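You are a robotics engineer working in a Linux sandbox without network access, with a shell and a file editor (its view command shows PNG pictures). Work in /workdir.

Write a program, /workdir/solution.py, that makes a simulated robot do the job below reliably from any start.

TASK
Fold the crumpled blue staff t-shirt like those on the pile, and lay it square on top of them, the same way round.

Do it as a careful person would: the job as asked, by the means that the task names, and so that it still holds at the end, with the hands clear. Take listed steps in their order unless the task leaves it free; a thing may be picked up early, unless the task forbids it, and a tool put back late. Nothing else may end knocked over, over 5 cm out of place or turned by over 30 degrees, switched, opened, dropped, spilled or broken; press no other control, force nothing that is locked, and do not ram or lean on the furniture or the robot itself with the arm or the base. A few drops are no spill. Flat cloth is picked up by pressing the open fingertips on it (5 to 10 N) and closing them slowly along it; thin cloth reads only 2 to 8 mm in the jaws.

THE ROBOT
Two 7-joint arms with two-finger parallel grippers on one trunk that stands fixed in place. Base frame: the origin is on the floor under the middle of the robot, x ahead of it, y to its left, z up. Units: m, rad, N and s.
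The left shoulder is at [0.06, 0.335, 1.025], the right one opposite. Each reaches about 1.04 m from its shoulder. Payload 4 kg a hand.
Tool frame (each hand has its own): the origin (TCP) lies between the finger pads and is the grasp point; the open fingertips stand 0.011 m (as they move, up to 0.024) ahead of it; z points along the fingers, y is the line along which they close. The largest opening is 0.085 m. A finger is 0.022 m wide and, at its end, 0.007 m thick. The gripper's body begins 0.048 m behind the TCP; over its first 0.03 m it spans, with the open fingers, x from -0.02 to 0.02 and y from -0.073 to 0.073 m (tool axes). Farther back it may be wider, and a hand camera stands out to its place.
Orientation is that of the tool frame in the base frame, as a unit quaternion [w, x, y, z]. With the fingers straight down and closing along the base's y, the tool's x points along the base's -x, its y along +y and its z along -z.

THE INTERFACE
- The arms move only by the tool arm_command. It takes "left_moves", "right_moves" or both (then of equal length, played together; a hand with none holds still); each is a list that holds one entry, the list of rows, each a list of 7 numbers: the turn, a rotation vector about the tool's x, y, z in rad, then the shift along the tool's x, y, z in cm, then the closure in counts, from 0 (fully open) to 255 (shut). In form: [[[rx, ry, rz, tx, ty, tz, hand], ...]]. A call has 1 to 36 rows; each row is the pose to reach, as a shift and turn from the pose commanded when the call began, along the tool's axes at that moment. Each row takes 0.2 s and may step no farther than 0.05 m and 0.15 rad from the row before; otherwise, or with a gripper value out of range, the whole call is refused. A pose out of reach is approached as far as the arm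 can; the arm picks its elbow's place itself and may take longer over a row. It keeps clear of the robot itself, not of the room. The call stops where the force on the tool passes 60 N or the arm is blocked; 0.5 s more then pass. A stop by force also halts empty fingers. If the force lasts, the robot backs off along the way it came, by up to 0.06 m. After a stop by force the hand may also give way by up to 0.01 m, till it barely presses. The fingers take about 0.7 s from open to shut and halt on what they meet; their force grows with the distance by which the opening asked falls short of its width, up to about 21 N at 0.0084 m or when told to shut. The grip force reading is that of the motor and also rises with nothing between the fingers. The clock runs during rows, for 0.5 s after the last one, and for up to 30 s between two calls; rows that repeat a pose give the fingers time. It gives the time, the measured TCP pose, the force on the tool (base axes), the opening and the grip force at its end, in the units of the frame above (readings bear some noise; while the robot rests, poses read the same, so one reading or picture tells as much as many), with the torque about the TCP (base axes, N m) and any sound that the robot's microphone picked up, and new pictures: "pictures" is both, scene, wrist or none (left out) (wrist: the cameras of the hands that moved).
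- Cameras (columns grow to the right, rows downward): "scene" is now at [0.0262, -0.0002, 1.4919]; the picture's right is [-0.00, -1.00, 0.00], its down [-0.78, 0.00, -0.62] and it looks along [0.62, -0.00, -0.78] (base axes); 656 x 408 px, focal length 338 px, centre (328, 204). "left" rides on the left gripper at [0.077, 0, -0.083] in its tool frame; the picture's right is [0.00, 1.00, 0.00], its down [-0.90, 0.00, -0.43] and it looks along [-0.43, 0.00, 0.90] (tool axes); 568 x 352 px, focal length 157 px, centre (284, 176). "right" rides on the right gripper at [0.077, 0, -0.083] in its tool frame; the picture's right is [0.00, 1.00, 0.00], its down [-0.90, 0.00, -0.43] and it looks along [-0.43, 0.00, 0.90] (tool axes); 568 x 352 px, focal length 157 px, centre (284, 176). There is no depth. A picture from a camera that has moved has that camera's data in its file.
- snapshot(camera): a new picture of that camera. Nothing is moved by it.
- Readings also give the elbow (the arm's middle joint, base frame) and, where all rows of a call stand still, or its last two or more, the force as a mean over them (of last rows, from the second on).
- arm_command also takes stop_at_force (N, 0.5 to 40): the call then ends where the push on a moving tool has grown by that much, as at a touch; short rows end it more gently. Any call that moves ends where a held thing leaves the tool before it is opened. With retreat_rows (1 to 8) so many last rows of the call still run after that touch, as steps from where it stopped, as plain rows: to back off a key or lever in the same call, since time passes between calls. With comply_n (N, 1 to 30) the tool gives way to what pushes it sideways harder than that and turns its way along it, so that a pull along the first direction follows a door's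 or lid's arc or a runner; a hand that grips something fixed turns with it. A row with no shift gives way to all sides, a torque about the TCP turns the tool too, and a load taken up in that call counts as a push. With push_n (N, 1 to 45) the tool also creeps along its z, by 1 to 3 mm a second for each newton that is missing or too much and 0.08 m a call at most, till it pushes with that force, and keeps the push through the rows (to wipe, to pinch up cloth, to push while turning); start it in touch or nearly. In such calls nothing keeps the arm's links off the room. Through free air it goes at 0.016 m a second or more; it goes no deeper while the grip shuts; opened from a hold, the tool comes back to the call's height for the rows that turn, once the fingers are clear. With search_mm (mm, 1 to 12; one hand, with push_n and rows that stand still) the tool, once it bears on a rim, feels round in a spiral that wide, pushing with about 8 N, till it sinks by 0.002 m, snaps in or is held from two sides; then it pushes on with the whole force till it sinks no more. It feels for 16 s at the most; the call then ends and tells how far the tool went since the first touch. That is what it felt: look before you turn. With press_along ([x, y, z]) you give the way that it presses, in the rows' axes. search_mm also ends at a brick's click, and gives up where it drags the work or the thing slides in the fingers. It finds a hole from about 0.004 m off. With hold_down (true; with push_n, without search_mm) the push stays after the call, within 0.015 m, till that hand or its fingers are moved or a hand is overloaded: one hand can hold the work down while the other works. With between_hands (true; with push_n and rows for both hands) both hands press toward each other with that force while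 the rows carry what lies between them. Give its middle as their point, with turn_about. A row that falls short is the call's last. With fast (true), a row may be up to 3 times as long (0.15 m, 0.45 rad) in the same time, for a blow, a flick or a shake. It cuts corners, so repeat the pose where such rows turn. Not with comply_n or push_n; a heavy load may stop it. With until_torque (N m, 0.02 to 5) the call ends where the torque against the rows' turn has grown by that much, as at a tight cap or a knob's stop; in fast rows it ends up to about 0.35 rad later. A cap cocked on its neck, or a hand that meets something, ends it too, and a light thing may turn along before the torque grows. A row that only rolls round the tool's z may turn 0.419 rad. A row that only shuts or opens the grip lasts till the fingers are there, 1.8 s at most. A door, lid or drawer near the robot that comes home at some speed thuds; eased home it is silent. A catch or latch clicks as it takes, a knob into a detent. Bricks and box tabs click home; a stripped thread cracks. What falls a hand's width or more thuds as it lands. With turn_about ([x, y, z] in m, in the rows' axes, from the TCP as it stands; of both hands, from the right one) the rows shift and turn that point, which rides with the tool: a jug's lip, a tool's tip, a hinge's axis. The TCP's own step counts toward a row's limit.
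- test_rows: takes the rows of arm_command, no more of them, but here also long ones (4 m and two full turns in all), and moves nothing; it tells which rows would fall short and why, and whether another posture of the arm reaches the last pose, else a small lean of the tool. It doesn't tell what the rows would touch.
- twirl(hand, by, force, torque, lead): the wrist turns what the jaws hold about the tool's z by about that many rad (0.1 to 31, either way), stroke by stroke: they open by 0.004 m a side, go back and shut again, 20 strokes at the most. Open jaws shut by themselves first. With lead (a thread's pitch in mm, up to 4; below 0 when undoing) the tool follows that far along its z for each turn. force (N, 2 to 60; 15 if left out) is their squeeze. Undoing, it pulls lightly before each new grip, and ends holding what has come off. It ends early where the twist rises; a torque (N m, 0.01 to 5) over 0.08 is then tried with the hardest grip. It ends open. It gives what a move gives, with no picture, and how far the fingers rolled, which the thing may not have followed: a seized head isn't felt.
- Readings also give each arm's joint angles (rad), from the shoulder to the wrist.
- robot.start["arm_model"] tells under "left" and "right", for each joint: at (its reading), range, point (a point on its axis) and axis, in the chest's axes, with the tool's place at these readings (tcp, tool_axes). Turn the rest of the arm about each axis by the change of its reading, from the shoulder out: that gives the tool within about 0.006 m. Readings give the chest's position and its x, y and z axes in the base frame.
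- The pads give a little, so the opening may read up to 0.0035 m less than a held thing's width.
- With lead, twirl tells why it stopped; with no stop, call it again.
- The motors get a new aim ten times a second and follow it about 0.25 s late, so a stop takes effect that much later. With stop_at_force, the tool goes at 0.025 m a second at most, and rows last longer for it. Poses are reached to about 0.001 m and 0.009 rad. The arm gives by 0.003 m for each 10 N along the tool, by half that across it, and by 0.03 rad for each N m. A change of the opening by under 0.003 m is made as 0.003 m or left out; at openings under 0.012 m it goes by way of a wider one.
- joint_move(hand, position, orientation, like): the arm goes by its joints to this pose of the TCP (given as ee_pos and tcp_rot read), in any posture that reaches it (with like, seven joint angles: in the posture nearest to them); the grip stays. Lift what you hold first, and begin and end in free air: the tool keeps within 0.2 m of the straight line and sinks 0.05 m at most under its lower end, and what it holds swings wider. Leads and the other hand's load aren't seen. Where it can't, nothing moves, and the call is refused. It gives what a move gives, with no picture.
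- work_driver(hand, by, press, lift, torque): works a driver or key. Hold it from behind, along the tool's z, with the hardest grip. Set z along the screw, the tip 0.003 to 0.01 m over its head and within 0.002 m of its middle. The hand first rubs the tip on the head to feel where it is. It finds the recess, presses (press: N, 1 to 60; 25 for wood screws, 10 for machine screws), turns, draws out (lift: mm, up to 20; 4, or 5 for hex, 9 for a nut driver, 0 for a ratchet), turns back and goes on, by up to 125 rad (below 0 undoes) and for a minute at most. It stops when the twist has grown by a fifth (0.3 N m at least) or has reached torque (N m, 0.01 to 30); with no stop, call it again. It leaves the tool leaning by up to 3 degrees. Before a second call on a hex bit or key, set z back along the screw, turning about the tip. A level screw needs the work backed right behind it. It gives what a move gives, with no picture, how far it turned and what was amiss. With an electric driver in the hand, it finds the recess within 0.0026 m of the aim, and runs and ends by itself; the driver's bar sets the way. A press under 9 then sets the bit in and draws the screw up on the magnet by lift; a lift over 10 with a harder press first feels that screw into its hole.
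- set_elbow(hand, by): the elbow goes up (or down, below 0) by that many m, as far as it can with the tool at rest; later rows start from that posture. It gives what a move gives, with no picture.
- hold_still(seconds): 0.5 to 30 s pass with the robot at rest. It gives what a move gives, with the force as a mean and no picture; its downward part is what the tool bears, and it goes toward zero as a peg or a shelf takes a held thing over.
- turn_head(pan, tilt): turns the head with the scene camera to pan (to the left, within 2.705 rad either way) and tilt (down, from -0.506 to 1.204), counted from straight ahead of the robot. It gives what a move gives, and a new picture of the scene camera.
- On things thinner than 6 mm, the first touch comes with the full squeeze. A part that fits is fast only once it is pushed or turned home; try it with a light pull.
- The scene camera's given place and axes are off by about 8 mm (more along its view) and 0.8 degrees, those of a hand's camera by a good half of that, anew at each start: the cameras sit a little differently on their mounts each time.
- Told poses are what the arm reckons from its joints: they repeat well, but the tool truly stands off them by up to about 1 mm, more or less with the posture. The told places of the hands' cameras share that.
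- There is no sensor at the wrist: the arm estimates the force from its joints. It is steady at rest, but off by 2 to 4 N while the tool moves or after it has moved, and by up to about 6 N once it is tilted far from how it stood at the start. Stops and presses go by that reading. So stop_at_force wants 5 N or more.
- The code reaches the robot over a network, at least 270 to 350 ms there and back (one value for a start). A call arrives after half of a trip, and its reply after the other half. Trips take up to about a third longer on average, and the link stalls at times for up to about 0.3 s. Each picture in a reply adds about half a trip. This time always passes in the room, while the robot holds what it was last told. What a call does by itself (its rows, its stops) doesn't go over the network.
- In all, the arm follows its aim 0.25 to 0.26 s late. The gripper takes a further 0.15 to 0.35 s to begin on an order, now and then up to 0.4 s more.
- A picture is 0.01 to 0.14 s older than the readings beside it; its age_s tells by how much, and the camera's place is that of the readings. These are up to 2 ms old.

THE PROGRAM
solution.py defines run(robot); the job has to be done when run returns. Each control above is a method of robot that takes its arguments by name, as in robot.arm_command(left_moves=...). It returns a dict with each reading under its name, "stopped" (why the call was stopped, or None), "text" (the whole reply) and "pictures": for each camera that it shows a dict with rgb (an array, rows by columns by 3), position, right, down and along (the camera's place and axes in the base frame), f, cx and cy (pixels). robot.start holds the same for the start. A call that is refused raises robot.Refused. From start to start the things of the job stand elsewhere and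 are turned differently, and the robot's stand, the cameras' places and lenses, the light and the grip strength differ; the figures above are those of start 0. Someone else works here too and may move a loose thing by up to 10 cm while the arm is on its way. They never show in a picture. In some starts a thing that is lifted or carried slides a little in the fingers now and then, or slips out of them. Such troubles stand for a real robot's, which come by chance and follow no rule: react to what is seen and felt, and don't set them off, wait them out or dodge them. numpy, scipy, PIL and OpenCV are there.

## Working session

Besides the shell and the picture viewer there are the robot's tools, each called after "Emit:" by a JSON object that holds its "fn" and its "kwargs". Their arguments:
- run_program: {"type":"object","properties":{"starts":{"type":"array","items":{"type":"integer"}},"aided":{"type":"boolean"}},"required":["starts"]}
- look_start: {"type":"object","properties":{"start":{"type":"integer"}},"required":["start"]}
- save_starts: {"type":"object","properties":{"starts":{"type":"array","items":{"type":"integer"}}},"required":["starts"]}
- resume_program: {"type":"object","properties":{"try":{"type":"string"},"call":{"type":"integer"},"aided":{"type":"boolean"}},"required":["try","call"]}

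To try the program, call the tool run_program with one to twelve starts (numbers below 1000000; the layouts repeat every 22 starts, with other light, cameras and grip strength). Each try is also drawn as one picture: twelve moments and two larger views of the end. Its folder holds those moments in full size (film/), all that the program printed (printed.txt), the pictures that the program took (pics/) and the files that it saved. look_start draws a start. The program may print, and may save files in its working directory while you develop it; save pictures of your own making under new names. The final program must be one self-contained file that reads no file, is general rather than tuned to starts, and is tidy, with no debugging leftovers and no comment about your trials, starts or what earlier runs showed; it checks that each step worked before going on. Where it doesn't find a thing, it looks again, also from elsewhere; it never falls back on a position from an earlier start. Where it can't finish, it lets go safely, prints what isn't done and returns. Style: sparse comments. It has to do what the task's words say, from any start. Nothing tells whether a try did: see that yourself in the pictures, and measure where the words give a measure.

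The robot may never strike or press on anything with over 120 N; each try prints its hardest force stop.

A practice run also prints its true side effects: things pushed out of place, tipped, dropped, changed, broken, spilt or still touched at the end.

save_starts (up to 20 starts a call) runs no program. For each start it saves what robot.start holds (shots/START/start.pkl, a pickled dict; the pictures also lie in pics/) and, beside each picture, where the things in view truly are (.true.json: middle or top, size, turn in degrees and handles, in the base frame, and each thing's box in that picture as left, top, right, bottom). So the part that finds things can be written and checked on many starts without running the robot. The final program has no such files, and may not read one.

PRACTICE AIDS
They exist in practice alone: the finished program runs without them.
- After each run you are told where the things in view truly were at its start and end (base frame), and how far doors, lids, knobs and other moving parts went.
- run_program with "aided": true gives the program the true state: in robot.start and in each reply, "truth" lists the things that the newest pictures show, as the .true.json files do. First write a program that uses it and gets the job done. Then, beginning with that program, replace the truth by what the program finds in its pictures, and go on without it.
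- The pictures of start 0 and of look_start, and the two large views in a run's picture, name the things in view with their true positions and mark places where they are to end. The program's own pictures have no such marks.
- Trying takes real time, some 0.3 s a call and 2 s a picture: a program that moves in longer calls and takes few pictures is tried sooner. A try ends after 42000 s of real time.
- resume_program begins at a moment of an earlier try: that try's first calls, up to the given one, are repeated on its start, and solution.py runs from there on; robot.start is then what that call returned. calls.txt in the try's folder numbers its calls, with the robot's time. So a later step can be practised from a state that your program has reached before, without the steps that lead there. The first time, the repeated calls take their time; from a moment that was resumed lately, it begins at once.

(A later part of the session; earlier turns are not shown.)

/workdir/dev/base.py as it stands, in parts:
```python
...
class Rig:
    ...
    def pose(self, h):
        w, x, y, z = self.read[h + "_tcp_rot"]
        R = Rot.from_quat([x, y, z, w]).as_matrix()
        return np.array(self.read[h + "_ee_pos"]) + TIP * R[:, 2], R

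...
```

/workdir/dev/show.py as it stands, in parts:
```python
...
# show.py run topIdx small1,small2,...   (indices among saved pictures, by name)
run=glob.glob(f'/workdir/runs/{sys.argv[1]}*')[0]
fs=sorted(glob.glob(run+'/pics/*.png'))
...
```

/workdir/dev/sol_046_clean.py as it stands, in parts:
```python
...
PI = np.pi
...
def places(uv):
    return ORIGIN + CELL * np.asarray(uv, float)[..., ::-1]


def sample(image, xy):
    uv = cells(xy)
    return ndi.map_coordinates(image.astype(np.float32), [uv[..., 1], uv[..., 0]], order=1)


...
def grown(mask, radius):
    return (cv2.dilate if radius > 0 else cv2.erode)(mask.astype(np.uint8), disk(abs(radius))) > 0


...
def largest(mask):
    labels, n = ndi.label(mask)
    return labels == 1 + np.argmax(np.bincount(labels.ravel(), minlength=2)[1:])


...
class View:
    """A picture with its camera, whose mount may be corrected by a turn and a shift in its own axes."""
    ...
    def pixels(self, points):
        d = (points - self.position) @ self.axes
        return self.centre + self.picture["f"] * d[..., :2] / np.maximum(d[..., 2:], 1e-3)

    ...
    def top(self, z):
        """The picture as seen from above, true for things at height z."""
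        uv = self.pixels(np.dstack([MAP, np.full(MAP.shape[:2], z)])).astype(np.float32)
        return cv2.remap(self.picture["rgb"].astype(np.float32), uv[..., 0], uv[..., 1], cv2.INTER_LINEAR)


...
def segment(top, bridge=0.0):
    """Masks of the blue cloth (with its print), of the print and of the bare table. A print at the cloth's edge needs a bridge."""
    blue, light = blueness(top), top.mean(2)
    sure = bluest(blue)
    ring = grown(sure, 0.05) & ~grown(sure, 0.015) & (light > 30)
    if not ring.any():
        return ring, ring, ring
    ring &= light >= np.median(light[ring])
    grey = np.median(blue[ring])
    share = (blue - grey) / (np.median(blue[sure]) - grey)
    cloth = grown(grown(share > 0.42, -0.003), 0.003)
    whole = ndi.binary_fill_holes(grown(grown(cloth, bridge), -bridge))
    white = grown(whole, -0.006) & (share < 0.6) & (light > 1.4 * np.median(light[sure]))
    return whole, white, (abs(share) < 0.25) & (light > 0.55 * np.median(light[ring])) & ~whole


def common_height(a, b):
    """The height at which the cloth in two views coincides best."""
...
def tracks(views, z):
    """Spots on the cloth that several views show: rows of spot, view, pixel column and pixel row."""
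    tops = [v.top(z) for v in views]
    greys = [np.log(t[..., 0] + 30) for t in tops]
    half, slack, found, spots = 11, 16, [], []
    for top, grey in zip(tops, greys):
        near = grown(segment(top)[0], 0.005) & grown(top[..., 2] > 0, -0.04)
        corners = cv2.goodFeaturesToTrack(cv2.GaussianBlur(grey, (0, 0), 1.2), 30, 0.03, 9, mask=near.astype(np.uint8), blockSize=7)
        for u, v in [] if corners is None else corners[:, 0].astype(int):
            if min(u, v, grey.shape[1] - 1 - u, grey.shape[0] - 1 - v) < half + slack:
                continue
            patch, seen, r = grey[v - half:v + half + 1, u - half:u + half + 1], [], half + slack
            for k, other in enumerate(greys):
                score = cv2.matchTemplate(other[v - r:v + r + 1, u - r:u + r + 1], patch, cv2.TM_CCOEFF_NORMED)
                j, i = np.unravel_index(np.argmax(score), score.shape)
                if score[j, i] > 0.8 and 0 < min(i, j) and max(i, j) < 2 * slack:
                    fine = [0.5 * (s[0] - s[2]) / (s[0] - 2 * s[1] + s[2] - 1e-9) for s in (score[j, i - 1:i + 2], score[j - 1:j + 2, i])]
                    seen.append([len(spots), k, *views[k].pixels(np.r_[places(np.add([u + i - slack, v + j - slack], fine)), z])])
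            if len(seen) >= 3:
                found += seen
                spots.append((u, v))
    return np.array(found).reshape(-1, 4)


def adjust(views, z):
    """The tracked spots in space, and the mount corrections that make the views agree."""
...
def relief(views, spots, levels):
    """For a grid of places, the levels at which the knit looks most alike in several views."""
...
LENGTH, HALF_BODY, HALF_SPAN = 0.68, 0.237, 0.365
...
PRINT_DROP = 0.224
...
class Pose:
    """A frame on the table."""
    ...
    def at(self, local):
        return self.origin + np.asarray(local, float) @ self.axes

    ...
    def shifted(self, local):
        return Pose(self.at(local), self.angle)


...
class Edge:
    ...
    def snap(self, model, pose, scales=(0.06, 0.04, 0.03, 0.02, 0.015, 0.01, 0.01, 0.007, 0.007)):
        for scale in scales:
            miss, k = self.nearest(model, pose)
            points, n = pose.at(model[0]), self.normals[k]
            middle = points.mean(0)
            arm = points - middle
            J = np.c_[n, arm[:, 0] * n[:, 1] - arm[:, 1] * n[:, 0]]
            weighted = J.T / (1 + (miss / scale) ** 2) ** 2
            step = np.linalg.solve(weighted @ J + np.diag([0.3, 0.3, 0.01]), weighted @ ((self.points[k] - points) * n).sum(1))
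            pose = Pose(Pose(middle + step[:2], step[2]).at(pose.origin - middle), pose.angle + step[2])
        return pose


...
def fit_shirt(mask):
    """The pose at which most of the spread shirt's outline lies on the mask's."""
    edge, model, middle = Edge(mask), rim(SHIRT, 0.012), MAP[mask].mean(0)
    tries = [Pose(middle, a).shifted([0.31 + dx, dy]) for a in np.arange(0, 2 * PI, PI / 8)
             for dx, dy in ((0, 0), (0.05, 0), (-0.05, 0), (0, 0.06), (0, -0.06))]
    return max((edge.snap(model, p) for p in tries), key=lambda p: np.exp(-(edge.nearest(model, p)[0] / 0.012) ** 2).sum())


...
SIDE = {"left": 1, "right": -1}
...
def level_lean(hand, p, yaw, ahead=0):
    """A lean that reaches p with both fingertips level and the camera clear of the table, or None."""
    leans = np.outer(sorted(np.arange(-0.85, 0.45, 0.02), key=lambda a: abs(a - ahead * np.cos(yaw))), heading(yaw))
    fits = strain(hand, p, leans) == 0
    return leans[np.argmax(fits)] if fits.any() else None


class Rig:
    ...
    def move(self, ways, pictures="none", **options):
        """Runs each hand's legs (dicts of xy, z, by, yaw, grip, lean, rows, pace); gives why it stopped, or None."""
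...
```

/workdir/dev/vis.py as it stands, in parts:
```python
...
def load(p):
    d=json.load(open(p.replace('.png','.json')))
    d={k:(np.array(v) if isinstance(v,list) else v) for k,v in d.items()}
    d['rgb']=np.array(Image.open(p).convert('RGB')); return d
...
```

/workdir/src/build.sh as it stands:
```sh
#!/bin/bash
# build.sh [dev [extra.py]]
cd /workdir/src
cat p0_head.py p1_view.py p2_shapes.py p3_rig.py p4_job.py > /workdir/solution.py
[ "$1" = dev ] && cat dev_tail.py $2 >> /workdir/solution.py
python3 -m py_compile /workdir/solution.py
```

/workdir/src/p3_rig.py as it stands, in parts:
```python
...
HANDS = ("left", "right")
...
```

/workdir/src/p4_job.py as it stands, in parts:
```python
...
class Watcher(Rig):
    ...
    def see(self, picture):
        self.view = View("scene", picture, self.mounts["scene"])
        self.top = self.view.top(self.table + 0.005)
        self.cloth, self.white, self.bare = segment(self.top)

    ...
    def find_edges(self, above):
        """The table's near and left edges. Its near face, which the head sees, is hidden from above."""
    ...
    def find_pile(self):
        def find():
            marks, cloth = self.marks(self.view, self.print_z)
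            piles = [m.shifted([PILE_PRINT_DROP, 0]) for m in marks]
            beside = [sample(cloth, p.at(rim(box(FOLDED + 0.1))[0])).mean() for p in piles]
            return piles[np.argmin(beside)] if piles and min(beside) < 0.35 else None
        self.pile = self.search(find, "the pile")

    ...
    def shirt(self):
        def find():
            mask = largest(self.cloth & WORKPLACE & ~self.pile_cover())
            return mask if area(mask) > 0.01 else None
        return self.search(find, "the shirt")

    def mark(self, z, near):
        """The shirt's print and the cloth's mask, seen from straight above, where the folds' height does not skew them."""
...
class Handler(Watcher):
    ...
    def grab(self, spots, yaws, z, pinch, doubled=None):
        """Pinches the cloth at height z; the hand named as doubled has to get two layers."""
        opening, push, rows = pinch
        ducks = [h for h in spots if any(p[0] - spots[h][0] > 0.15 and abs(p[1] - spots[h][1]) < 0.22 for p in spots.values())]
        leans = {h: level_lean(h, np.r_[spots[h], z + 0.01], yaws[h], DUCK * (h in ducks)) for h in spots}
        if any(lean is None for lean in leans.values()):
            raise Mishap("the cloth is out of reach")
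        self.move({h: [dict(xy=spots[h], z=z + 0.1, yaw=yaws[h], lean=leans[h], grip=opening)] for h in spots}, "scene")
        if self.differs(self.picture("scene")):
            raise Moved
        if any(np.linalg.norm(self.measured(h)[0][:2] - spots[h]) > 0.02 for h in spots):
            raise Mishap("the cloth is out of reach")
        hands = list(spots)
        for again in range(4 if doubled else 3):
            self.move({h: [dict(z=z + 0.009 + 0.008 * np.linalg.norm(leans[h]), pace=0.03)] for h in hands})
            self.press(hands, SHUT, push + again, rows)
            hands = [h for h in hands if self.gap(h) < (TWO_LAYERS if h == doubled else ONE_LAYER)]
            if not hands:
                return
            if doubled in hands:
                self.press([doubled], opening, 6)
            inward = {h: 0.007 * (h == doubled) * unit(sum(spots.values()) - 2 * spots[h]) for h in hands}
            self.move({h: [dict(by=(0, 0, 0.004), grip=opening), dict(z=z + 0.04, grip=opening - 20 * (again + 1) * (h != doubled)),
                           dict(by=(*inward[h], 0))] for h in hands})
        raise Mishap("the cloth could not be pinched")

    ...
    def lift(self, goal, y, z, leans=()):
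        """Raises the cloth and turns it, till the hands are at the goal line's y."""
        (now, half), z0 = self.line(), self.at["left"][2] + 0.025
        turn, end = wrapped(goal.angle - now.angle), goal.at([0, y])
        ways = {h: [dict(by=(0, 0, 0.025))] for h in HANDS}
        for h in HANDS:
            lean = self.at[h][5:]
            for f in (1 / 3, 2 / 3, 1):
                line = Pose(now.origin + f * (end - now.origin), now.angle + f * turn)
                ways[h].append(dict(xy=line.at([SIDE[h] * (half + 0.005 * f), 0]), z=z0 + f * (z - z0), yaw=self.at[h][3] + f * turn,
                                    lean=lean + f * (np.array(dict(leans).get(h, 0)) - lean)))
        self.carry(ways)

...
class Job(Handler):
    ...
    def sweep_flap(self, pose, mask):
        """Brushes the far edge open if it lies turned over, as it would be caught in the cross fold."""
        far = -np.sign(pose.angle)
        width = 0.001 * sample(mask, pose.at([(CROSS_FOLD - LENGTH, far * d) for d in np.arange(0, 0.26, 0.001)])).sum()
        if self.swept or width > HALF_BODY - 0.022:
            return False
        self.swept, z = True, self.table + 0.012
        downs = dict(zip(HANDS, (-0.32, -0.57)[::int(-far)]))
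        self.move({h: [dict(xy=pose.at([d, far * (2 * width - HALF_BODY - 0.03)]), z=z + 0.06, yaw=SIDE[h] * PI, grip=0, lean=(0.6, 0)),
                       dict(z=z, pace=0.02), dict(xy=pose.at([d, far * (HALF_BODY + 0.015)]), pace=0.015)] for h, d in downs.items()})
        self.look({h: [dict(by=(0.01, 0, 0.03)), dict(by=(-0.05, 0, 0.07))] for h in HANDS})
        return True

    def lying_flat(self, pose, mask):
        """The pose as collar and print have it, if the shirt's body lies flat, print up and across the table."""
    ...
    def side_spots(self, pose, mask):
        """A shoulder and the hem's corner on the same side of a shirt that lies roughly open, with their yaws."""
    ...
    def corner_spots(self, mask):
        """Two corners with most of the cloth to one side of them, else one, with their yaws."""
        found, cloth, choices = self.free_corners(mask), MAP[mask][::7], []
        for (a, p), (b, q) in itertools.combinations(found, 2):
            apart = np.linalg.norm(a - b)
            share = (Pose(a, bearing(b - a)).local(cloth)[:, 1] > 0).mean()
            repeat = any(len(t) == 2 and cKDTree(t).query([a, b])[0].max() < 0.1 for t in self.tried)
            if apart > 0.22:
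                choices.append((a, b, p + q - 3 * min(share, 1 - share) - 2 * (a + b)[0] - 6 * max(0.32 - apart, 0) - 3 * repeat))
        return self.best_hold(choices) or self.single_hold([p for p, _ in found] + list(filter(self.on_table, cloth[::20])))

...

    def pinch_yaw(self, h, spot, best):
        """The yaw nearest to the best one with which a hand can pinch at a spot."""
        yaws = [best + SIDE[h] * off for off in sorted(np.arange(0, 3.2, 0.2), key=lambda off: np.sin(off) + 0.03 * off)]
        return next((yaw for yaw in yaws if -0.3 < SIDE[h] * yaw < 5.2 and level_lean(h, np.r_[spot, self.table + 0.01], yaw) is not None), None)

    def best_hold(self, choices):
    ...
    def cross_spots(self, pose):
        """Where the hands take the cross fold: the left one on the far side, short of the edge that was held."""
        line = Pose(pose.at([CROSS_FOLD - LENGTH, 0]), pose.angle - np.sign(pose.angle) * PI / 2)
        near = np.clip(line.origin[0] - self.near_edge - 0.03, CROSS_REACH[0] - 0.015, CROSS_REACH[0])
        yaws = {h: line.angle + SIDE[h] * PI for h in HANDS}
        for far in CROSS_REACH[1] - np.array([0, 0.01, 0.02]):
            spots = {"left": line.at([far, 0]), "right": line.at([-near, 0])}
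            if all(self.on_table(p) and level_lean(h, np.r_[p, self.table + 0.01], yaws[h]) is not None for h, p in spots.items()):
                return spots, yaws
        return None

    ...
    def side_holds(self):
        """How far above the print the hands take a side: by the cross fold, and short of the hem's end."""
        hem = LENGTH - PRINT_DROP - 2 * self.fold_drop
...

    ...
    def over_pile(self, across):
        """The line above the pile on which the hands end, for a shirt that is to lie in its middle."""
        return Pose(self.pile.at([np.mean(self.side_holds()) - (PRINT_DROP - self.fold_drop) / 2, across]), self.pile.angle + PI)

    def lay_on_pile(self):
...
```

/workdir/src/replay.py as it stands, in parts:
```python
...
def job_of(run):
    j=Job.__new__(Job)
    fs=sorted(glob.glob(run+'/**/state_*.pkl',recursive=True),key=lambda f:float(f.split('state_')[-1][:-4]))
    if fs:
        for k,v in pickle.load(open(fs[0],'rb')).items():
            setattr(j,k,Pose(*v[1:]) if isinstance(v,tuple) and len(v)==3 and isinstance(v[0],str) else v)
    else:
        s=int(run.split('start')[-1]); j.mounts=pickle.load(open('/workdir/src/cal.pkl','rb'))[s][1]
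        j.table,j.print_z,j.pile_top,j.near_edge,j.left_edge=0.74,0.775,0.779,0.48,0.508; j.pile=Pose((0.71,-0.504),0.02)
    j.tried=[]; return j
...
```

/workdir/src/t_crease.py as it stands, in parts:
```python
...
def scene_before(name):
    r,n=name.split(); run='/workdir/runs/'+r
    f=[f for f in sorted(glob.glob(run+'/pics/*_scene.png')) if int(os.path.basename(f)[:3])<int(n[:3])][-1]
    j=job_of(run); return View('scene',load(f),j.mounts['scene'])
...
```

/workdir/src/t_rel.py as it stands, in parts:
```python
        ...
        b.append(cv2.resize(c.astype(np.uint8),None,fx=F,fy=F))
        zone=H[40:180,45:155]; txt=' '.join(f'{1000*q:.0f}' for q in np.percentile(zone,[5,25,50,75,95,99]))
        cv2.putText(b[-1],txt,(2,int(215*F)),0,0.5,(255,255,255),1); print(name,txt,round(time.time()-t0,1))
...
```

```bash
cd /workdir/src; python3 - <<'E'
def edit(f,*pairs):
    s=open(f).read()
    for a,b in pairs:
        assert s.count(a)==1,(a,s.count(a))
        s=s.replace(a,b)
    open(f,'w').write(s)
edit('p1_view.py',
('''    """Masks of the blue cloth (with its print), of the print and of the bare table. A print at the cloth's edge needs a bridge."""''',
 '''    """Masks of the blue cloth, of the print within it and of the bare table; bridge closes gaps in the cloth's edge."""'''),
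('''    labels, n = ndi.label(mask)
''','''    labels = ndi.label(mask)[0]
'''),
('''        near = grown(segment(top)[0], 0.005) & grown(top[..., 2] > 0, -0.04)
''','''        near = (grown(segment(top)[0], 0.005) & grown(top[..., 2] > 0, -0.04)).astype(np.uint8)
'''),
('mask=near.astype(np.uint8), blockSize','mask=near, blockSize'),
('''                    fine = [0.5 * (s[0] - s[2]) / (s[0] - 2 * s[1] + s[2] - 1e-9) for s in (score[j, i - 1:i + 2], score[j - 1:j + 2, i])]
                    seen.append([len(spots), k, *views[k].pixels(np.r_[places(np.add([u + i - slack, v + j - slack], fine)), z])])
''','''                    a, b, c = np.c_[score[j, i - 1:i + 2], score[j - 1:j + 2, i]]
                    peak = np.array([u + i, v + j]) - slack + 0.5 * (a - c) / (a - 2 * b + c - 1e-9)
                    seen.append([len(spots), k, *views[k].pixels(np.r_[places(peak), z])])
'''))
edit('p2_shapes.py',
('''            step = np.linalg.solve(weighted @ J + np.diag([0.3, 0.3, 0.01]), weighted @ ((self.points[k] - points) * n).sum(1))
''','''            gaps = ((self.points[k] - points) * n).sum(1)
            step = np.linalg.solve(weighted @ J + np.diag([0.3, 0.3, 0.01]), weighted @ gaps)
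'''))
edit('p4_job.py',
('''        ducks = [h for h in spots if any(p[0] - spots[h][0] > 0.15 and abs(p[1] - spots[h][1]) < 0.22 for p in spots.values())]
''','''        ducks = [h for h, (x, y) in spots.items() if any(p[0] - x > 0.15 and abs(p[1] - y) < 0.22 for p in spots.values())]
'''),
('''            self.move({h: [dict(by=(0, 0, 0.004), grip=opening), dict(z=z + 0.04, grip=opening - 20 * (again + 1) * (h != doubled)),
''','''            self.move({h: [dict(by=(0, 0, 0.004), grip=opening),
                           dict(z=z + 0.04, grip=opening - 20 * (again + 1) * (h != doubled)),
'''),
('''z=z0 + f * (z - z0), yaw=self.at[h][3] + f * turn,
                                    lean=''','''z=z0 + f * (z - z0),
                                    yaw=self.at[h][3] + f * turn, lean='''),
('''        self.move({h: [dict(xy=pose.at([d, far * (2 * width - HALF_BODY - 0.03)]), z=z + 0.06, yaw=SIDE[h] * PI, grip=0, lean=(0.6, 0)),
                       dict(z=z, pace=0.02), dict(xy=pose.at([d, far * (HALF_BODY + 0.015)]), pace=0.015)] for h, d in downs.items()})
''','''        start, end = far * (2 * width - HALF_BODY - 0.03), far * (HALF_BODY + 0.015)
        self.move({h: [dict(xy=pose.at([d, start]), z=z + 0.06, yaw=SIDE[h] * PI, grip=0, lean=(0.6, 0)),
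                       dict(z=z, pace=0.02), dict(xy=pose.at([d, end]), pace=0.015)] for h, d in downs.items()})
'''),
('''                choices.append((a, b, p + q - 3 * min(share, 1 - share) - 2 * (a + b)[0] - 6 * max(0.32 - apart, 0) - 3 * repeat))
''','''                flaws = 3 * min(share, 1 - share) + 2 * (a + b)[0] + 6 * max(0.32 - apart, 0) + 3 * repeat
                choices.append((a, b, p + q - flaws))
'''),
('''        return next((yaw for yaw in yaws if -0.3 < SIDE[h] * yaw < 5.2 and level_lean(h, np.r_[spot, self.table + 0.01], yaw) is not None), None)
''','''        return next((yaw for yaw in yaws if -0.3 < SIDE[h] * yaw < 5.2 and self.can_pinch(h, spot, yaw)), None)
'''),
('''    def pinch_yaw(self''','''    def can_pinch(self, h, spot, yaw):
        return level_lean(h, np.r_[spot, self.table + 0.01], yaw) is not None

    def pinch_yaw(self'''),
('''level_lean(h, np.r_[p, self.table + 0.01], yaws[h]) is not None for h, p''','''self.can_pinch(h, p, yaws[h]) for h, p'''),
('''        return Pose(self.pile.at([np.mean(self.side_holds()) - (PRINT_DROP - self.fold_drop) / 2, across]), self.pile.angle + PI)
''','''        along = np.mean(self.side_holds()) - (PRINT_DROP - self.fold_drop) / 2
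        return Pose(self.pile.at([along, across]), self.pile.angle + PI)
'''))
E
./build.sh; cd ..; python3 - <<'E'
import sys,importlib.util,pickle,numpy as np
sys.path.insert(0,'dev')
from vis import load
def mod(p):
    s=importlib.util.spec_from_file_location('m'+str(abs(hash(p))),p); m=importlib.util.module_from_spec(s); s.loader.exec_module(m); return m
A,B=mod('dev/sol_046_clean.py'),mod('solution.py')
R='runs/042_start48/pics/'
for S in (A,B):
    v=[S.View(h,load(f'{R}00{n}_{h}.png')) for n in (2,3) for h in S.HANDS]+[S.View('scene',load(R+'005_scene.png'))]
    sp,m=S.adjust(v,S.common_height(v[-1],v[1])); print(len(sp),np.round(m['scene'],5))
    j=S.Job.__new__(S.Job)
    for k,x in pickle.load(open('runs/042_start48/state_27.8.pkl','rb')).items(): setattr(j,k,S.Pose(*x[1:]) if isinstance(x,tuple) and len(x)==3 and isinstance(x[0],str) else x)
    j.see(load(R+'009_scene.png')); print(j.corner_spots(j.shirt()))
    j.see(load(R+'019_scene.png')); mk=j.shirt(); print(j.side_spots(S.fit_shirt(mk),mk))
    j.see(load(R+'029_scene.png')); mk=j.shirt(); f=j.lying_flat(S.fit_shirt(mk),mk); print(f and j.cross_spots(f))
    j.move=lambda w,*a,**k: print(w); j.look=lambda *a: None; j.swept=False
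    if f: print(j.sweep_flap(f,mk))
E
ls runs/042_start48/pics | grep scene.png | head -12 | tr '\n' ' '
```

```text
107 [-0.00513  0.00057 -0.00391 -0.00125 -0.00285  0.00552]
({'left': array([0.58639934, 0.26699068]), 'right': array([ 0.54758348, -0.05342792])}, {'left': np.float64(1.4502426602570182), 'right': np.float64(-1.691349993332775)})
({'left': array([0.535, 0.165]), 'right': array([ 0.65  , -0.2275])}, {'left': np.float64(1.8558129292817533), 'right': np.float64(-1.2857797243080398)})
({'left': array([0.94499143, 0.08030018]), 'right': array([0.53200358, 0.07713237])}, {'left': np.float64(3.1492629882557353), 'right': np.float64(-3.133922318923851)})
{'left': [{'xy': array([0.83122208, 0.10442825]), 'z': np.float64(0.8130000640192059), 'yaw': 3.141592653589793, 'grip': 0, 'lean': (0.6, 0)}, {'z': np.float64(0.7530000640192058), 'pace': 0.02}, {'xy': array([1.001798  , 0.10573665]), 'pace': 0.015}], 'right': [{'xy': array([ 0.83313965, -0.14556439]), 'z': np.float64(0.8130000640192059), 'yaw': -3.141592653589793, 'grip': 0, 'lean': (0.6, 0)}, {'z': np.float64(0.7530000640192058), 'pace': 0.02}, {'xy': array([ 1.00371557, -0.14425599]), 'pace': 0.015}]}
True
107 [-0.00513  0.00057 -0.00391 -0.00125 -0.00285  0.00552]
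({'left': array([0.58639934, 0.26699068]), 'right': array([ 0.54758348, -0.05342792])}, {'left': np.float64(1.4502426602570182), 'right': np.float64(-1.691349993332775)})
({'left': array([0.535, 0.165]), 'right': array([ 0.65  , -0.2275])}, {'left': np.float64(1.8558129292817533), 'right': np.float64(-1.2857797243080398)})
({'left': array([0.94499143, 0.08030018]), 'right': array([0.53200358, 0.07713237])}, {'left': np.float64(3.1492629882557353), 'right': np.float64(-3.133922318923851)})
{'left': [{'xy': array([0.83122208, 0.10442825]), 'z': np.float64(0.8130000640192059), 'yaw': 3.141592653589793, 'grip': 0, 'lean': (0.6, 0)}, {'z': np.float64(0.7530000640192058), 'pace': 0.02}, {'xy': array([1.001798  , 0.10573665]), 'pace': 0.015}], 'right': [{'xy': array([ 0.83313965, -0.14556439]), 'z': np.float64(0.8130000640192059), 'yaw': -3.141592653589793, 'grip': 0, 'lean': (0.6, 0)}, {'z': np.float64(0.7530000640192058), 'pace': 0.02}, {'xy': array([ 1.00371557, -0.14425599]), 'pace': 0.015}]}
True
000_scene.png 001_scene.png 005_scene.png 009_scene.png 010_scene.png 014_scene.png 019_scene.png 020_scene.png 024_scene.png 025_scene.png 029_scene.png 033_scene.png 
```

```bash
cd /workdir; cp solution.py dev/sol_046_clean.py; md5sum solution.py
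```

```text
2bc0e5d6ba14b0ff8134a77f80969ff2  solution.py
```

Emit:
{"fn": "run_program", "kwargs": {"starts": [40,41,74,79,80,116]}}

```text
start 40: the program ran to its end; ended at 1375 s after 400 calls; force stops 0; side effects: none; picture: runs/046_start40/film.png
truly, at the start (base frame, m): blue staff t-shirt middle [0.651, 0.027, 0.761], its own corners (two of the hem, then the upper outer ends) [[0.576, -0.082, 0.742], [0.583, -0.115, 0.742], [0.521, 0.117, 0.742], [0.591, 0.248, 0.747]], the middle of its top edge [0.728, 0.198, 0.745], 27% lying open; folded blue t-shirt middle [0.71, -0.554, 0.769], turned -89.0 degrees; folded blue t-shirt middle [0.716, -0.562, 0.749], turned -91.0 degrees
truly, at the end (base frame, m): blue staff t-shirt middle [0.693, -0.553, 0.79], its own corners (two of the hem, then the upper outer ends) [[0.824, -0.522, 0.781], [0.811, -0.594, 0.782], [0.763, -0.513, 0.78], [0.732, -0.576, 0.784]], the middle of its top edge [0.878, -0.542, 0.781], 30% lying open; folded blue t-shirt middle [0.716, -0.55, 0.769], turned -91.0 degrees; folded blue t-shirt middle [0.722, -0.556, 0.749], turned -93.0 degrees
Attempt 1 failed: the shirt has wrinkles, 0.028 m high
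Attempt 2 failed: the shirt has wrinkles, 0.038 m high
Done: the shirt lies folded on the pile.

start 41: the program ran to its end; ended at 478 s after 138 calls; force stops 0; side effects: none; picture: runs/046_start41/film.png
truly, at the start (base frame, m): blue staff t-shirt middle [0.678, 0.062, 0.761], its own corners (two of the hem, then the upper outer ends) [[0.611, -0.052, 0.742], [0.62, -0.084, 0.742], [0.542, 0.143, 0.742], [0.602, 0.278, 0.747]], the middle of its top edge [0.743, 0.237, 0.745], 27% lying open; folded blue t-shirt middle [0.71, -0.504, 0.769], turned -89.0 degrees
truly, at the end (base frame, m): blue staff t-shirt middle [0.68, -0.517, 0.791], its own corners (two of the hem, then the upper outer ends) [[0.783, -0.503, 0.79], [0.811, -0.623, 0.793], [0.744, -0.476, 0.78], [0.731, -0.536, 0.784]], the middle of its top edge [0.842, -0.528, 0.781], 29% lying open
Done: the shirt lies folded on the pile.

start 74: the program ran to its end; ended at 399 s after 119 calls; force stops 0; side effects: none; picture: runs/046_start74/film.png
truly, at the start (base frame, m): blue staff t-shirt middle [0.645, -0.013, 0.761], its own corners (two of the hem, then the upper outer ends) [[0.56, -0.115, 0.742], [0.564, -0.148, 0.742], [0.524, 0.089, 0.742], [0.606, 0.213, 0.747]], the middle of its top edge [0.737, 0.15, 0.745], 27% lying open; folded blue t-shirt middle [0.71, -0.554, 0.769], turned -89.0 degrees
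truly, at the end (base frame, m): blue staff t-shirt middle [0.688, -0.556, 0.789], its own corners (two of the hem, then the upper outer ends) [[0.854, -0.48, 0.781], [0.8, -0.583, 0.783], [0.703, -0.518, 0.78], [0.765, -0.585, 0.793]], the middle of its top edge [0.868, -0.562, 0.781], 29% lying open; folded blue t-shirt middle [0.712, -0.551, 0.769], turned -91.0 degrees; folded blue t-shirt middle [0.717, -0.559, 0.749], turned -94.0 degrees
Done: the shirt lies folded on the pile.

start 79: the program ran to its end; ended at 1634 s after 414 calls; force stops 0; side effects: none; picture: runs/046_start79/film.png
truly, at the start (base frame, m): blue staff t-shirt middle [0.626, 0.014, 0.761], its own corners (two of the hem, then the upper outer ends) [[0.54, -0.087, 0.742], [0.544, -0.12, 0.742], [0.506, 0.117, 0.742], [0.589, 0.24, 0.747]], the middle of its top edge [0.72, 0.175, 0.745], 27% lying open
truly, at the end (base frame, m): blue staff t-shirt middle [0.696, -0.551, 0.79], its own corners (two of the hem, then the upper outer ends) [[0.848, -0.503, 0.781], [0.829, -0.591, 0.781], [0.751, -0.509, 0.78], [0.737, -0.588, 0.787]], the middle of its top edge [0.874, -0.553, 0.781], 29% lying open; folded blue t-shirt middle [0.712, -0.551, 0.769], turned -92.0 degrees; folded blue t-shirt middle [0.718, -0.559, 0.749], turned -94.0 degrees
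Attempt 1 failed: the shirt would not lie flat
Attempt 2 failed: the shirt would not lie flat
Done: the shirt lies folded on the pile.

start 80: the program ran to its end; ended at 2746 s after 770 calls; force stops 0; side effects: none; picture: runs/046_start80/film.png
truly, at the start (base frame, m): blue staff t-shirt middle [0.703, 0.121, 0.761], its own corners (two of the hem, then the upper outer ends) [[0.623, 0.015, 0.742], [0.629, -0.018, 0.742], [0.577, 0.217, 0.742], [0.653, 0.344, 0.747]], the middle of its top edge [0.787, 0.288, 0.745], 27% lying open; folded blue t-shirt middle [0.71, -0.404, 0.769], turned -89.0 degrees; folded blue t-shirt middle [0.716, -0.412, 0.749], turned -91.0 degrees
truly, at the end (base frame, m): blue staff t-shirt middle [0.697, -0.402, 0.789], its own corners (two of the hem, then the upper outer ends) [[0.847, -0.388, 0.782], [0.845, -0.489, 0.781], [0.736, -0.372, 0.78], [0.73, -0.436, 0.784]], the middle of its top edge [0.871, -0.397, 0.781], 29% lying open
Attempt 1 failed: the shirt has wrinkles, 0.038 m high
Attempt 2 failed: the shirt has wrinkles, 0.038 m high
Attempt 3 failed: the cloth could not be pinched
Attempt 4 failed: the shirt would not lie flat
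Attempt 5 failed: the shirt would not lie flat
Done: the shirt lies folded on the pile.

start 116: the program ran to its end; ended at 408 s after 119 calls; force stops 0; side effects: none; picture: runs/046_start116/film.png
truly, at the start (base frame, m): blue staff t-shirt middle [0.671, 0.152, 0.761], its own corners (two of the hem, then the upper outer ends) [[0.572, 0.064, 0.742], [0.571, 0.031, 0.742], [0.567, 0.271, 0.742], [0.667, 0.381, 0.747]], the middle of its top edge [0.787, 0.298, 0.745], 27% lying open
truly, at the end (base frame, m): blue staff t-shirt middle [0.687, -0.407, 0.79], its own corners (two of the hem, then the upper outer ends) [[0.819, -0.381, 0.781], [0.816, -0.437, 0.781], [0.74, -0.35, 0.78], [0.742, -0.438, 0.788]], the middle of its top edge [0.875, -0.412, 0.781], 29% lying open
Done: the shirt lies folded on the pile.
```

```bash
cd /workdir; cat src/t_over.py; for r in runs/046*; do ls $r/pics | grep -E '(right|left).png' | tail -7 | tr '\n' ' '; echo; done; ls runs/046_start41/film
```

```text
"""overhead looks in the print's frame"""
import sys; sys.path.insert(0,'/workdir/src')
from replay import *
def looks(pats):
    out=[]
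    for pat in pats:
      for run in sorted(glob.glob(f'/workdir/runs/{pat}*')):
        try: j=job_of(run)
        except Exception: j=None
        if not glob.glob(run+'/state_*.pkl'):
            j=job_of('/workdir/runs/025_start8'); j.mounts={h:np.zeros(6) for h in ('left','right','scene')}
        last=None
        for f in sorted(glob.glob(run+'/pics/*_left.png')+glob.glob(run+'/pics/*_right.png')):
            n=os.path.basename(f)[:-4]; h=n[4:]; p=load(f)
            if int(n[:3])<6 or p['along'][2]>-0.93: continue
            z=p["position"][2]
            z=0.75 if z<1.16 else 0.794 if z<1.194 else 0.804
            v=View(h,p,j.mounts[h]); marks,cloth=j.marks(v,z)
            marks=[m for m in marks if np.linalg.norm(m.origin-p['position'][:2])<0.13]
            if not marks: continue
            out.append((os.path.basename(run)+' '+n,v,z,marks[0].shifted([0,0.004]),cloth))
    return out
if __name__=='__main__':
    ims=[]
    for name,v,z,mark,cloth in looks(sys.argv[2:]):
        g=np.stack(np.meshgrid(np.arange(0.27,-0.17,-0.002),np.arange(0.2,-0.2,-0.002),indexing='ij'),-1)
        top=v.top(z); im=np.dstack([sample(top[...,c],mark.at(g)) for c in range(3)]).clip(0,255).astype(np.uint8)
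        im=np.ascontiguousarray(im); cv2.putText(im,name.replace('start','s')+f' {z}',(2,12),0,0.36,(255,255,0),1); ims.append(im)
    c=int(sys.argv[1])
    while len(ims)%c: ims.append(ims[0]*0)
    Image.fromarray(np.vstack([np.hstack(ims[i:i+c]) for i in range(0,len(ims),c)])).save('/workdir/pics/t.png')
098_right.png 099_right.png 130_right.png 131_right.png 132_right.png 133_right.png 139_right.png 
382_right.png 383_right.png 411_right.png 412_right.png 414_right.png 415_right.png 422_right.png 
116_right.png 117_right.png 147_right.png 149_right.png 150_right.png 151_right.png 157_right.png 
098_right.png 099_right.png 130_right.png 131_right.png 132_right.png 134_right.png 140_right.png 
419_right.png 420_right.png 427_right.png 428_right.png 429_right.png 430_right.png 436_right.png 
752_right.png 753_right.png 781_right.png 782_right.png 783_right.png 784_right.png 790_right.png 
00_0s.png
01_21s.png
02_60s.png
03_90s.png
04_118s.png
05_169s.png
06_208s.png
07_278s.png
08_325s.png
09_368s.png
10_471s.png
11_478s.png
```

View /workdir/runs/046_start41/film.png

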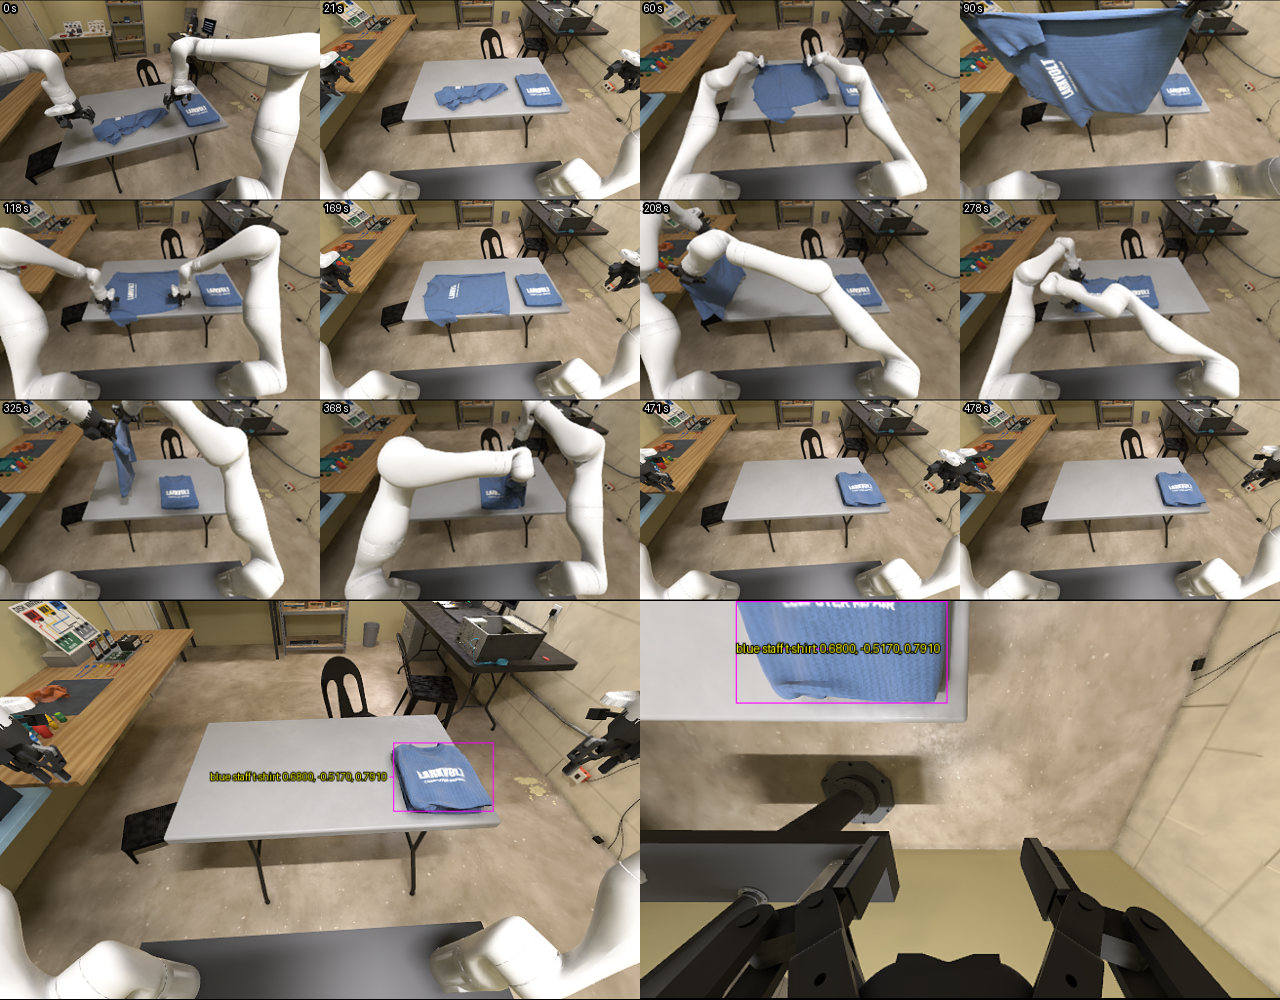

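```bash
cd /workdir/src; cat > mkstate.py <<'E'
"""rebuilds a state pkl for clean runs from their survey pictures"""
from replay import *
for run in sorted(glob.glob(f'/workdir/runs/{sys.argv[1]}*')):
    if glob.glob(run+'/state_*.pkl'): continue
    P=run+'/pics/'
    L=sorted(glob.glob(P+'*_left.png'))[1:3]
    v=[View(h,load(f.replace('left',h))) for f in L for h in HANDS]
    n=int(os.path.basename(L[1])[:3])
    sc=[f for f in sorted(glob.glob(P+'*_scene.png')) if int(os.path.basename(f)[:3])>n][0]
    v.append(View('scene',load(sc)))
    j=Job.__new__(Job); spots,j.mounts=adjust(v,common_height(v[-1],v[1]))
    j.table,j.pile_top,j.print_z=0.741,0.78,0.774
    j.see(v[-1].picture); j.find_edges(View('left',v[0].picture,j.mounts['left'])); j.find_pile()
    keep={k:(('pose',x.origin,x.angle) if isinstance(x,Pose) else x) for k,x in j.__dict__.items() if k in ('mounts','table','print_z','pile_top','near_edge','left_edge','pile')}
    pickle.dump(keep,open(run+'/state_0.0.pkl','wb')); print(run,j.near_edge,j.left_edge,j.pile.origin)
E
python3 mkstate.py 046
cat > t_fin.py <<'E'
"""final overhead view + relief of each run"""
from t_rel import *
a,b,c=[],[],[]
for pat in sys.argv[1:]:
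  for run in sorted(glob.glob(f'/workdir/runs/{pat}*')):
    j=job_of(run); fs=sorted(glob.glob(run+'/pics/*_right.png'))[-5:]
    views=[View('right',load(f),j.mounts['right']) for f in fs]; z=j.pile_top+0.025
    def pic(v):
        marks,cloth=j.marks(v,z); mark=min(marks,key=lambda m:np.linalg.norm(m.origin-v.position[:2])).shifted([0,0.004])
        g=mark.at(np.stack(np.meshgrid(np.arange(0.27,-0.17,-0.002),np.arange(0.19,-0.19,-0.002),indexing='ij'),-1))
        top=v.top(z); return g,cloth,cv2.resize(np.dstack([sample(top[...,k],g) for k in range(3)]).clip(0,255).astype(np.uint8),None,fx=F,fy=F)
    g,cloth,im=pic(views[0]); H=relief(views[:4],g,j.pile_top+np.arange(-0.004,0.066,0.002))-j.pile_top
    a.append(pic(views[4])[2]); cv2.putText(a[-1],os.path.basename(run),(2,12),0,0.45,(255,0,0),1)
    k=cv2.applyColorMap((H/0.06*255).clip(0,255).astype(np.uint8),cv2.COLORMAP_TURBO)[...,::-1]*(0.35+0.65*(sample(cloth,g)>0.5))[...,None]
    b.append(cv2.resize(k.astype(np.uint8),None,fx=F,fy=F))
    txt=' '.join(f'{1000*q:.0f}' for q in np.percentile(H[50:180,40:150],[5,25,50,75,90,98])); cv2.putText(b[-1],txt,(2,int(215*F)),0,0.5,(255,255,255),1)
n=int(os.environ.get('N',3))
while len(a)%n: a.append(a[0]*0); b.append(b[0]*0)
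Image.fromarray(np.vstack([np.hstack(x[i:i+n]) for i in range(0,len(a),n) for x in (a,b)])).save('/workdir/pics/t.png')
E
F=1.3 N=6 python3 t_fin.py 046
```

```text
/workdir/runs/046_start116 0.48500000000000004 0.6025 [ 0.708 -0.405]
/workdir/runs/046_start40 0.48250000000000004 0.4650000000000001 [ 0.716 -0.559]
/workdir/runs/046_start41 0.48000000000000004 0.5050000000000001 [ 0.711 -0.508]
/workdir/runs/046_start74 0.48250000000000004 0.45500000000000007 [ 0.713 -0.558]
/workdir/runs/046_start79 0.48250000000000004 0.44999999999999996 [ 0.708 -0.549]
/workdir/runs/046_start80 0.48500000000000004 0.6125 [ 0.713 -0.409]
```

View /workdir/pics/t.png

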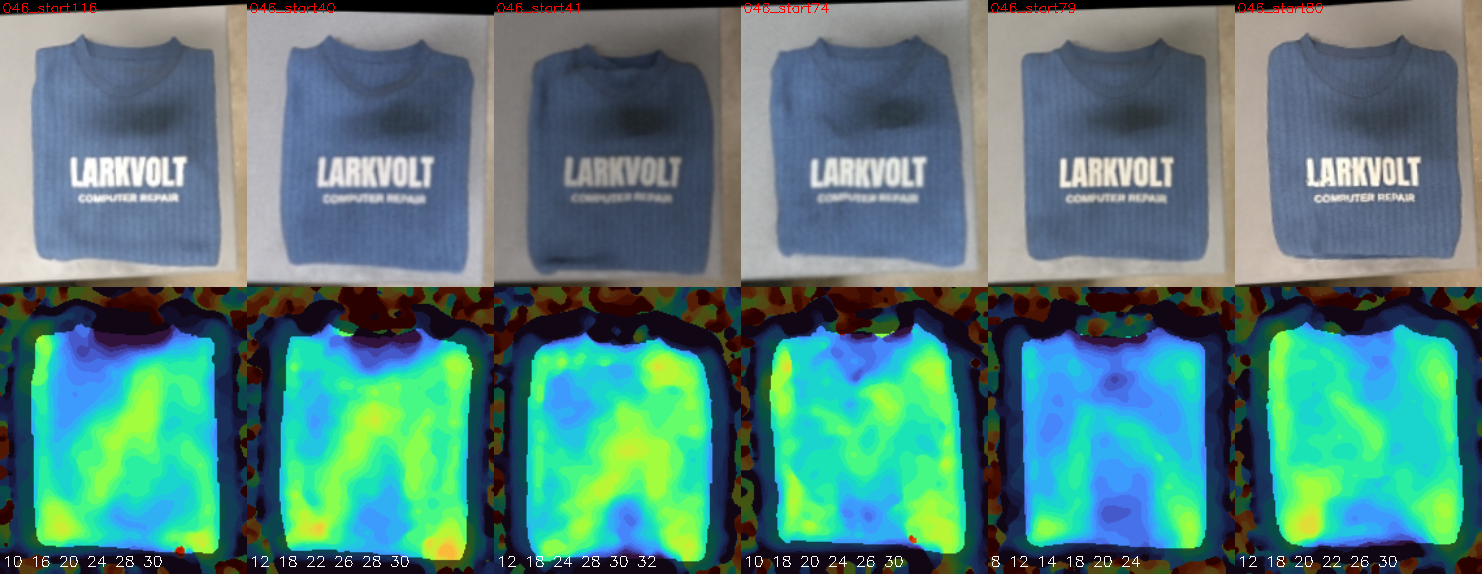

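```bash
cd /workdir/src; ls ../runs/046_start41/pics | grep png | tr '\n' ' ' | sed 's/.png//g'; cat > sheet.py <<'E'
"""sheet.py run cols pic pic ... : crops of pictures"""
import sys,glob
from PIL import Image,ImageDraw
run=glob.glob(f'/workdir/runs/{sys.argv[1]}*')[0]; c=int(sys.argv[2]); ims=[]
for n in sys.argv[3:]:
    f=glob.glob(f'{run}/pics/{int(n):03d}_*.png')[0]; im=Image.open(f).convert('RGB')
    im=im.crop((100,0,520,290)) if 'scene' in f else im.crop((124,0,444,221)).resize((420,290),Image.LANCZOS)
    ImageDraw.Draw(im).text((3,3),n,fill=(255,255,0)); ims.append(im)
W=Image.new('RGB',(420*c,290*-(-len(ims)//c)))
for i,im in enumerate(ims): W.paste(im,(420*(i%c),290*(i//c)))
W.save('/workdir/pics/t.png')
E
```

```text
000_left 000_right 000_scene 004_scene 005_left 005_right 006_left 006_right 008_scene 012_scene 013_scene 023_scene 024_scene 034_scene 035_scene 044_scene 045_scene 054_scene 056_scene 059_scene 060_scene 068_scene 069_scene 073_scene 075_scene 076_left 077_left 078_left 079_left 080_scene 087_scene 089_scene 090_left 091_left 092_left 093_left 094_scene 102_scene 104_scene 105_right 106_scene 113_scene 114_right 115_right 116_right 117_right 147_right 149_right 150_right 151_right 152_scene 156_scene 157_right 158_scene 
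```

```bash
cd /workdir/src; python3 sheet.py 046_start41 3 44 54 59 68 76 89 90 105 114
```

```text
(no output)
```

View /workdir/pics/t.png

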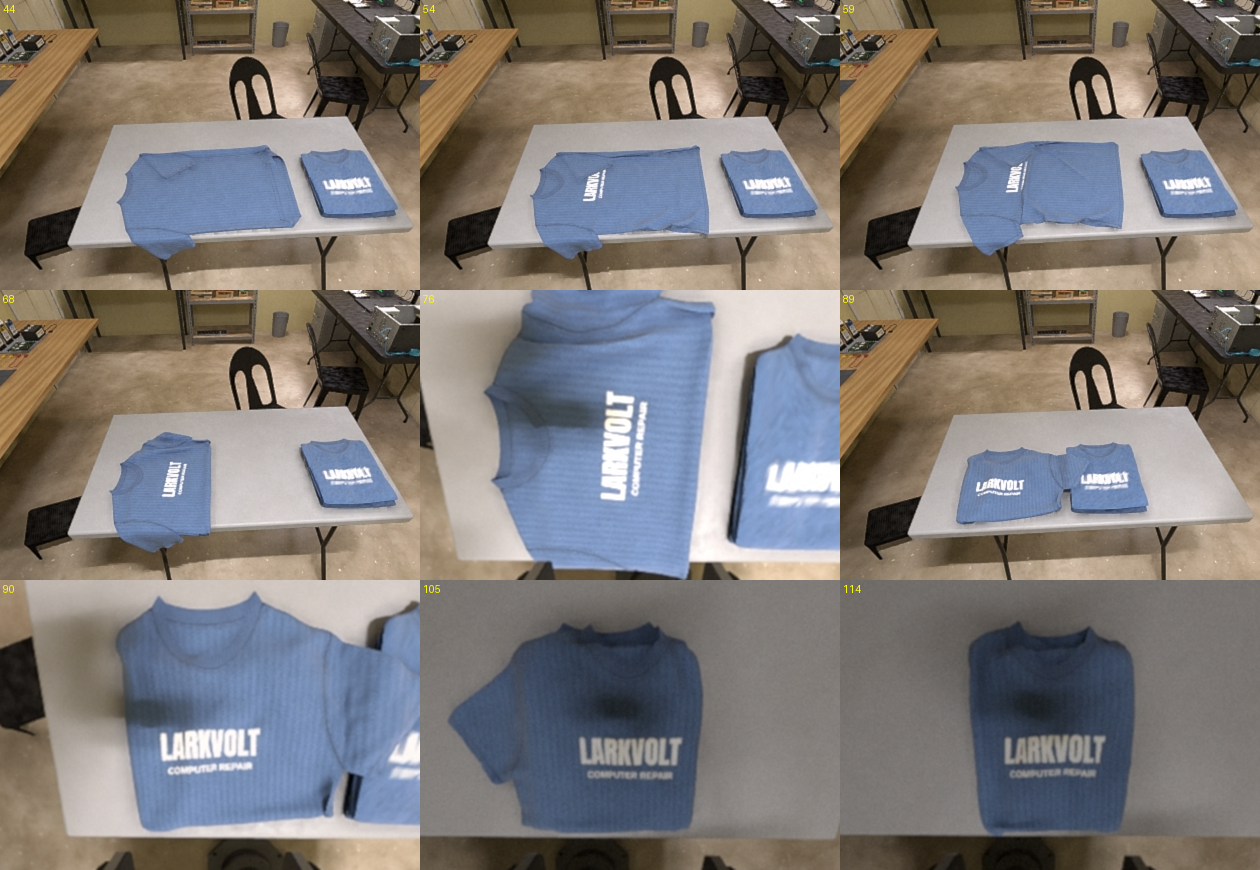

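```bash
cd /workdir/src; cat > looksof.py <<'E'
"""numbers of the clear scene pictures that are followed by a hover picture"""
import sys,glob,os
run=glob.glob(f'/workdir/runs/{sys.argv[1]}*')[0]
n=[int(os.path.basename(f).split('_')[0]) for f in glob.glob(run+'/pics/*_scene.png')]
print(','.join(str(k) for k in sorted(n) if k+1 in n and k+2 not in n and int(sys.argv[2])<=k<=int(sys.argv[3])))
E
python3 looksof.py 046_start79 5 999; python3 looksof.py 046_start80 5 999; python3 looksof.py 046_start40 5 999; python3 replay.py 046_start79:$(python3 looksof.py 046_start79 5 999 | cut -d, -f1-16)
```

```text
12,23,34,44,54,64,73,84,94,106,115,129,141,149,159,167,175,183,191,201,209,219,233,243,254,264,272,280,290,298,306,314,322,332,342,350,361,369,379
12,23,34,44,64,77,86,168,176,181,190,200,210,221,235,300,310,315,327,342,351,360,371,382,390,398,406,431,446,464,472,481,489,497,505,513,521,529,537,545,553,563,571,579,587,595,603,611,619,627,635,649,660,670,690,698,706,717
12,27,38,48,58,71,83,96,111,116,125,134,142,150,161,171,182,248,259,264,281,289,297,305,313,321,332,336,352,420
046_start79 12 fit=0.18 A=0.09 w=0  corner [0.69  0.265] 105 {'left': array([0.589, 0.214]), 'right': array([ 0.561, -0.108])}
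046_start79 23 fit=0.60 A=0.29 w=0  side [0.735 0.288] 107 {'left': array([0.53 , 0.105]), 'right': array([ 0.703, -0.32 ])}
046_start79 34 fit=0.46 A=0.30 w=81  side [0.746 0.37 ] 89 {'left': array([0.51 , 0.258]), 'right': array([ 0.528, -0.27 ])}
046_start79 44 fit=0.63 A=0.31 w=0  side [0.741 0.388] 87 {'left': array([0.557, 0.318]), 'right': array([ 0.512, -0.162])}
046_start79 54 fit=0.48 A=0.29 w=48  side [0.791 0.312] 79 {'left': array([0.905, 0.235]), 'right': array([ 0.887, -0.318])}
046_start79 64 fit=0.52 A=0.29 w=69 FLAT side [0.685 0.324] 94 {'left': array([0.512, 0.22 ]), 'right': array([ 0.525, -0.353])}
046_start79 73 fit=0.55 A=0.28 w=0  side [0.745 0.378] 90 {'left': array([0.552, 0.29 ]), 'right': array([ 0.538, -0.282])}
046_start79 84 fit=0.15 A=0.10 w=0  corner [0.584 0.379] 87 {'left': array([0.591, 0.265]), 'right': array([ 0.632, -0.109])}
046_start79 94 fit=0.52 A=0.27 w=79  side [1.005 0.328] 82 {'left': array([0.745, 0.242]), 'right': array([ 0.695, -0.277])}
046_start79 106 fit=0.14 A=0.09 w=0  corner [ 0.596 -0.28 ] -87 {'left': array([0.66 , 0.317]), 'right': array([ 0.668, -0.252])}
046_start79 115 fit=0.58 A=0.24 w=88  side [0.715 0.224] 142 {'left': array([ 0.657, -0.045]), 'right': array([ 1.005, -0.25 ])}
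046_start79 129 fit=0.40 A=0.27 w=0  side [0.77  0.332] 83 {'left': array([0.935, 0.242]), 'right': array([ 0.84 , -0.312])}
046_start79 141 fit=0.38 A=0.28 w=0  side [0.7   0.384] 88 {'left': array([0.805, 0.295]), 'right': array([ 0.86 , -0.282])}
046_start79 149 fit=0.38 A=0.28 w=0  side [0.703 0.356] 91 {'left': array([0.51 , 0.262]), 'right': array([ 0.53 , -0.295])}
046_start79 159 fit=0.47 A=0.28 w=50  side [0.79  0.374] 81 {'left': array([0.53 , 0.288]), 'right': array([ 0.505, -0.142])}
046_start79 167 fit=0.39 A=0.28 w=61  side [0.665 0.353] 95 {'left': array([0.51, 0.26]), 'right': array([ 0.51 , -0.292])}
```

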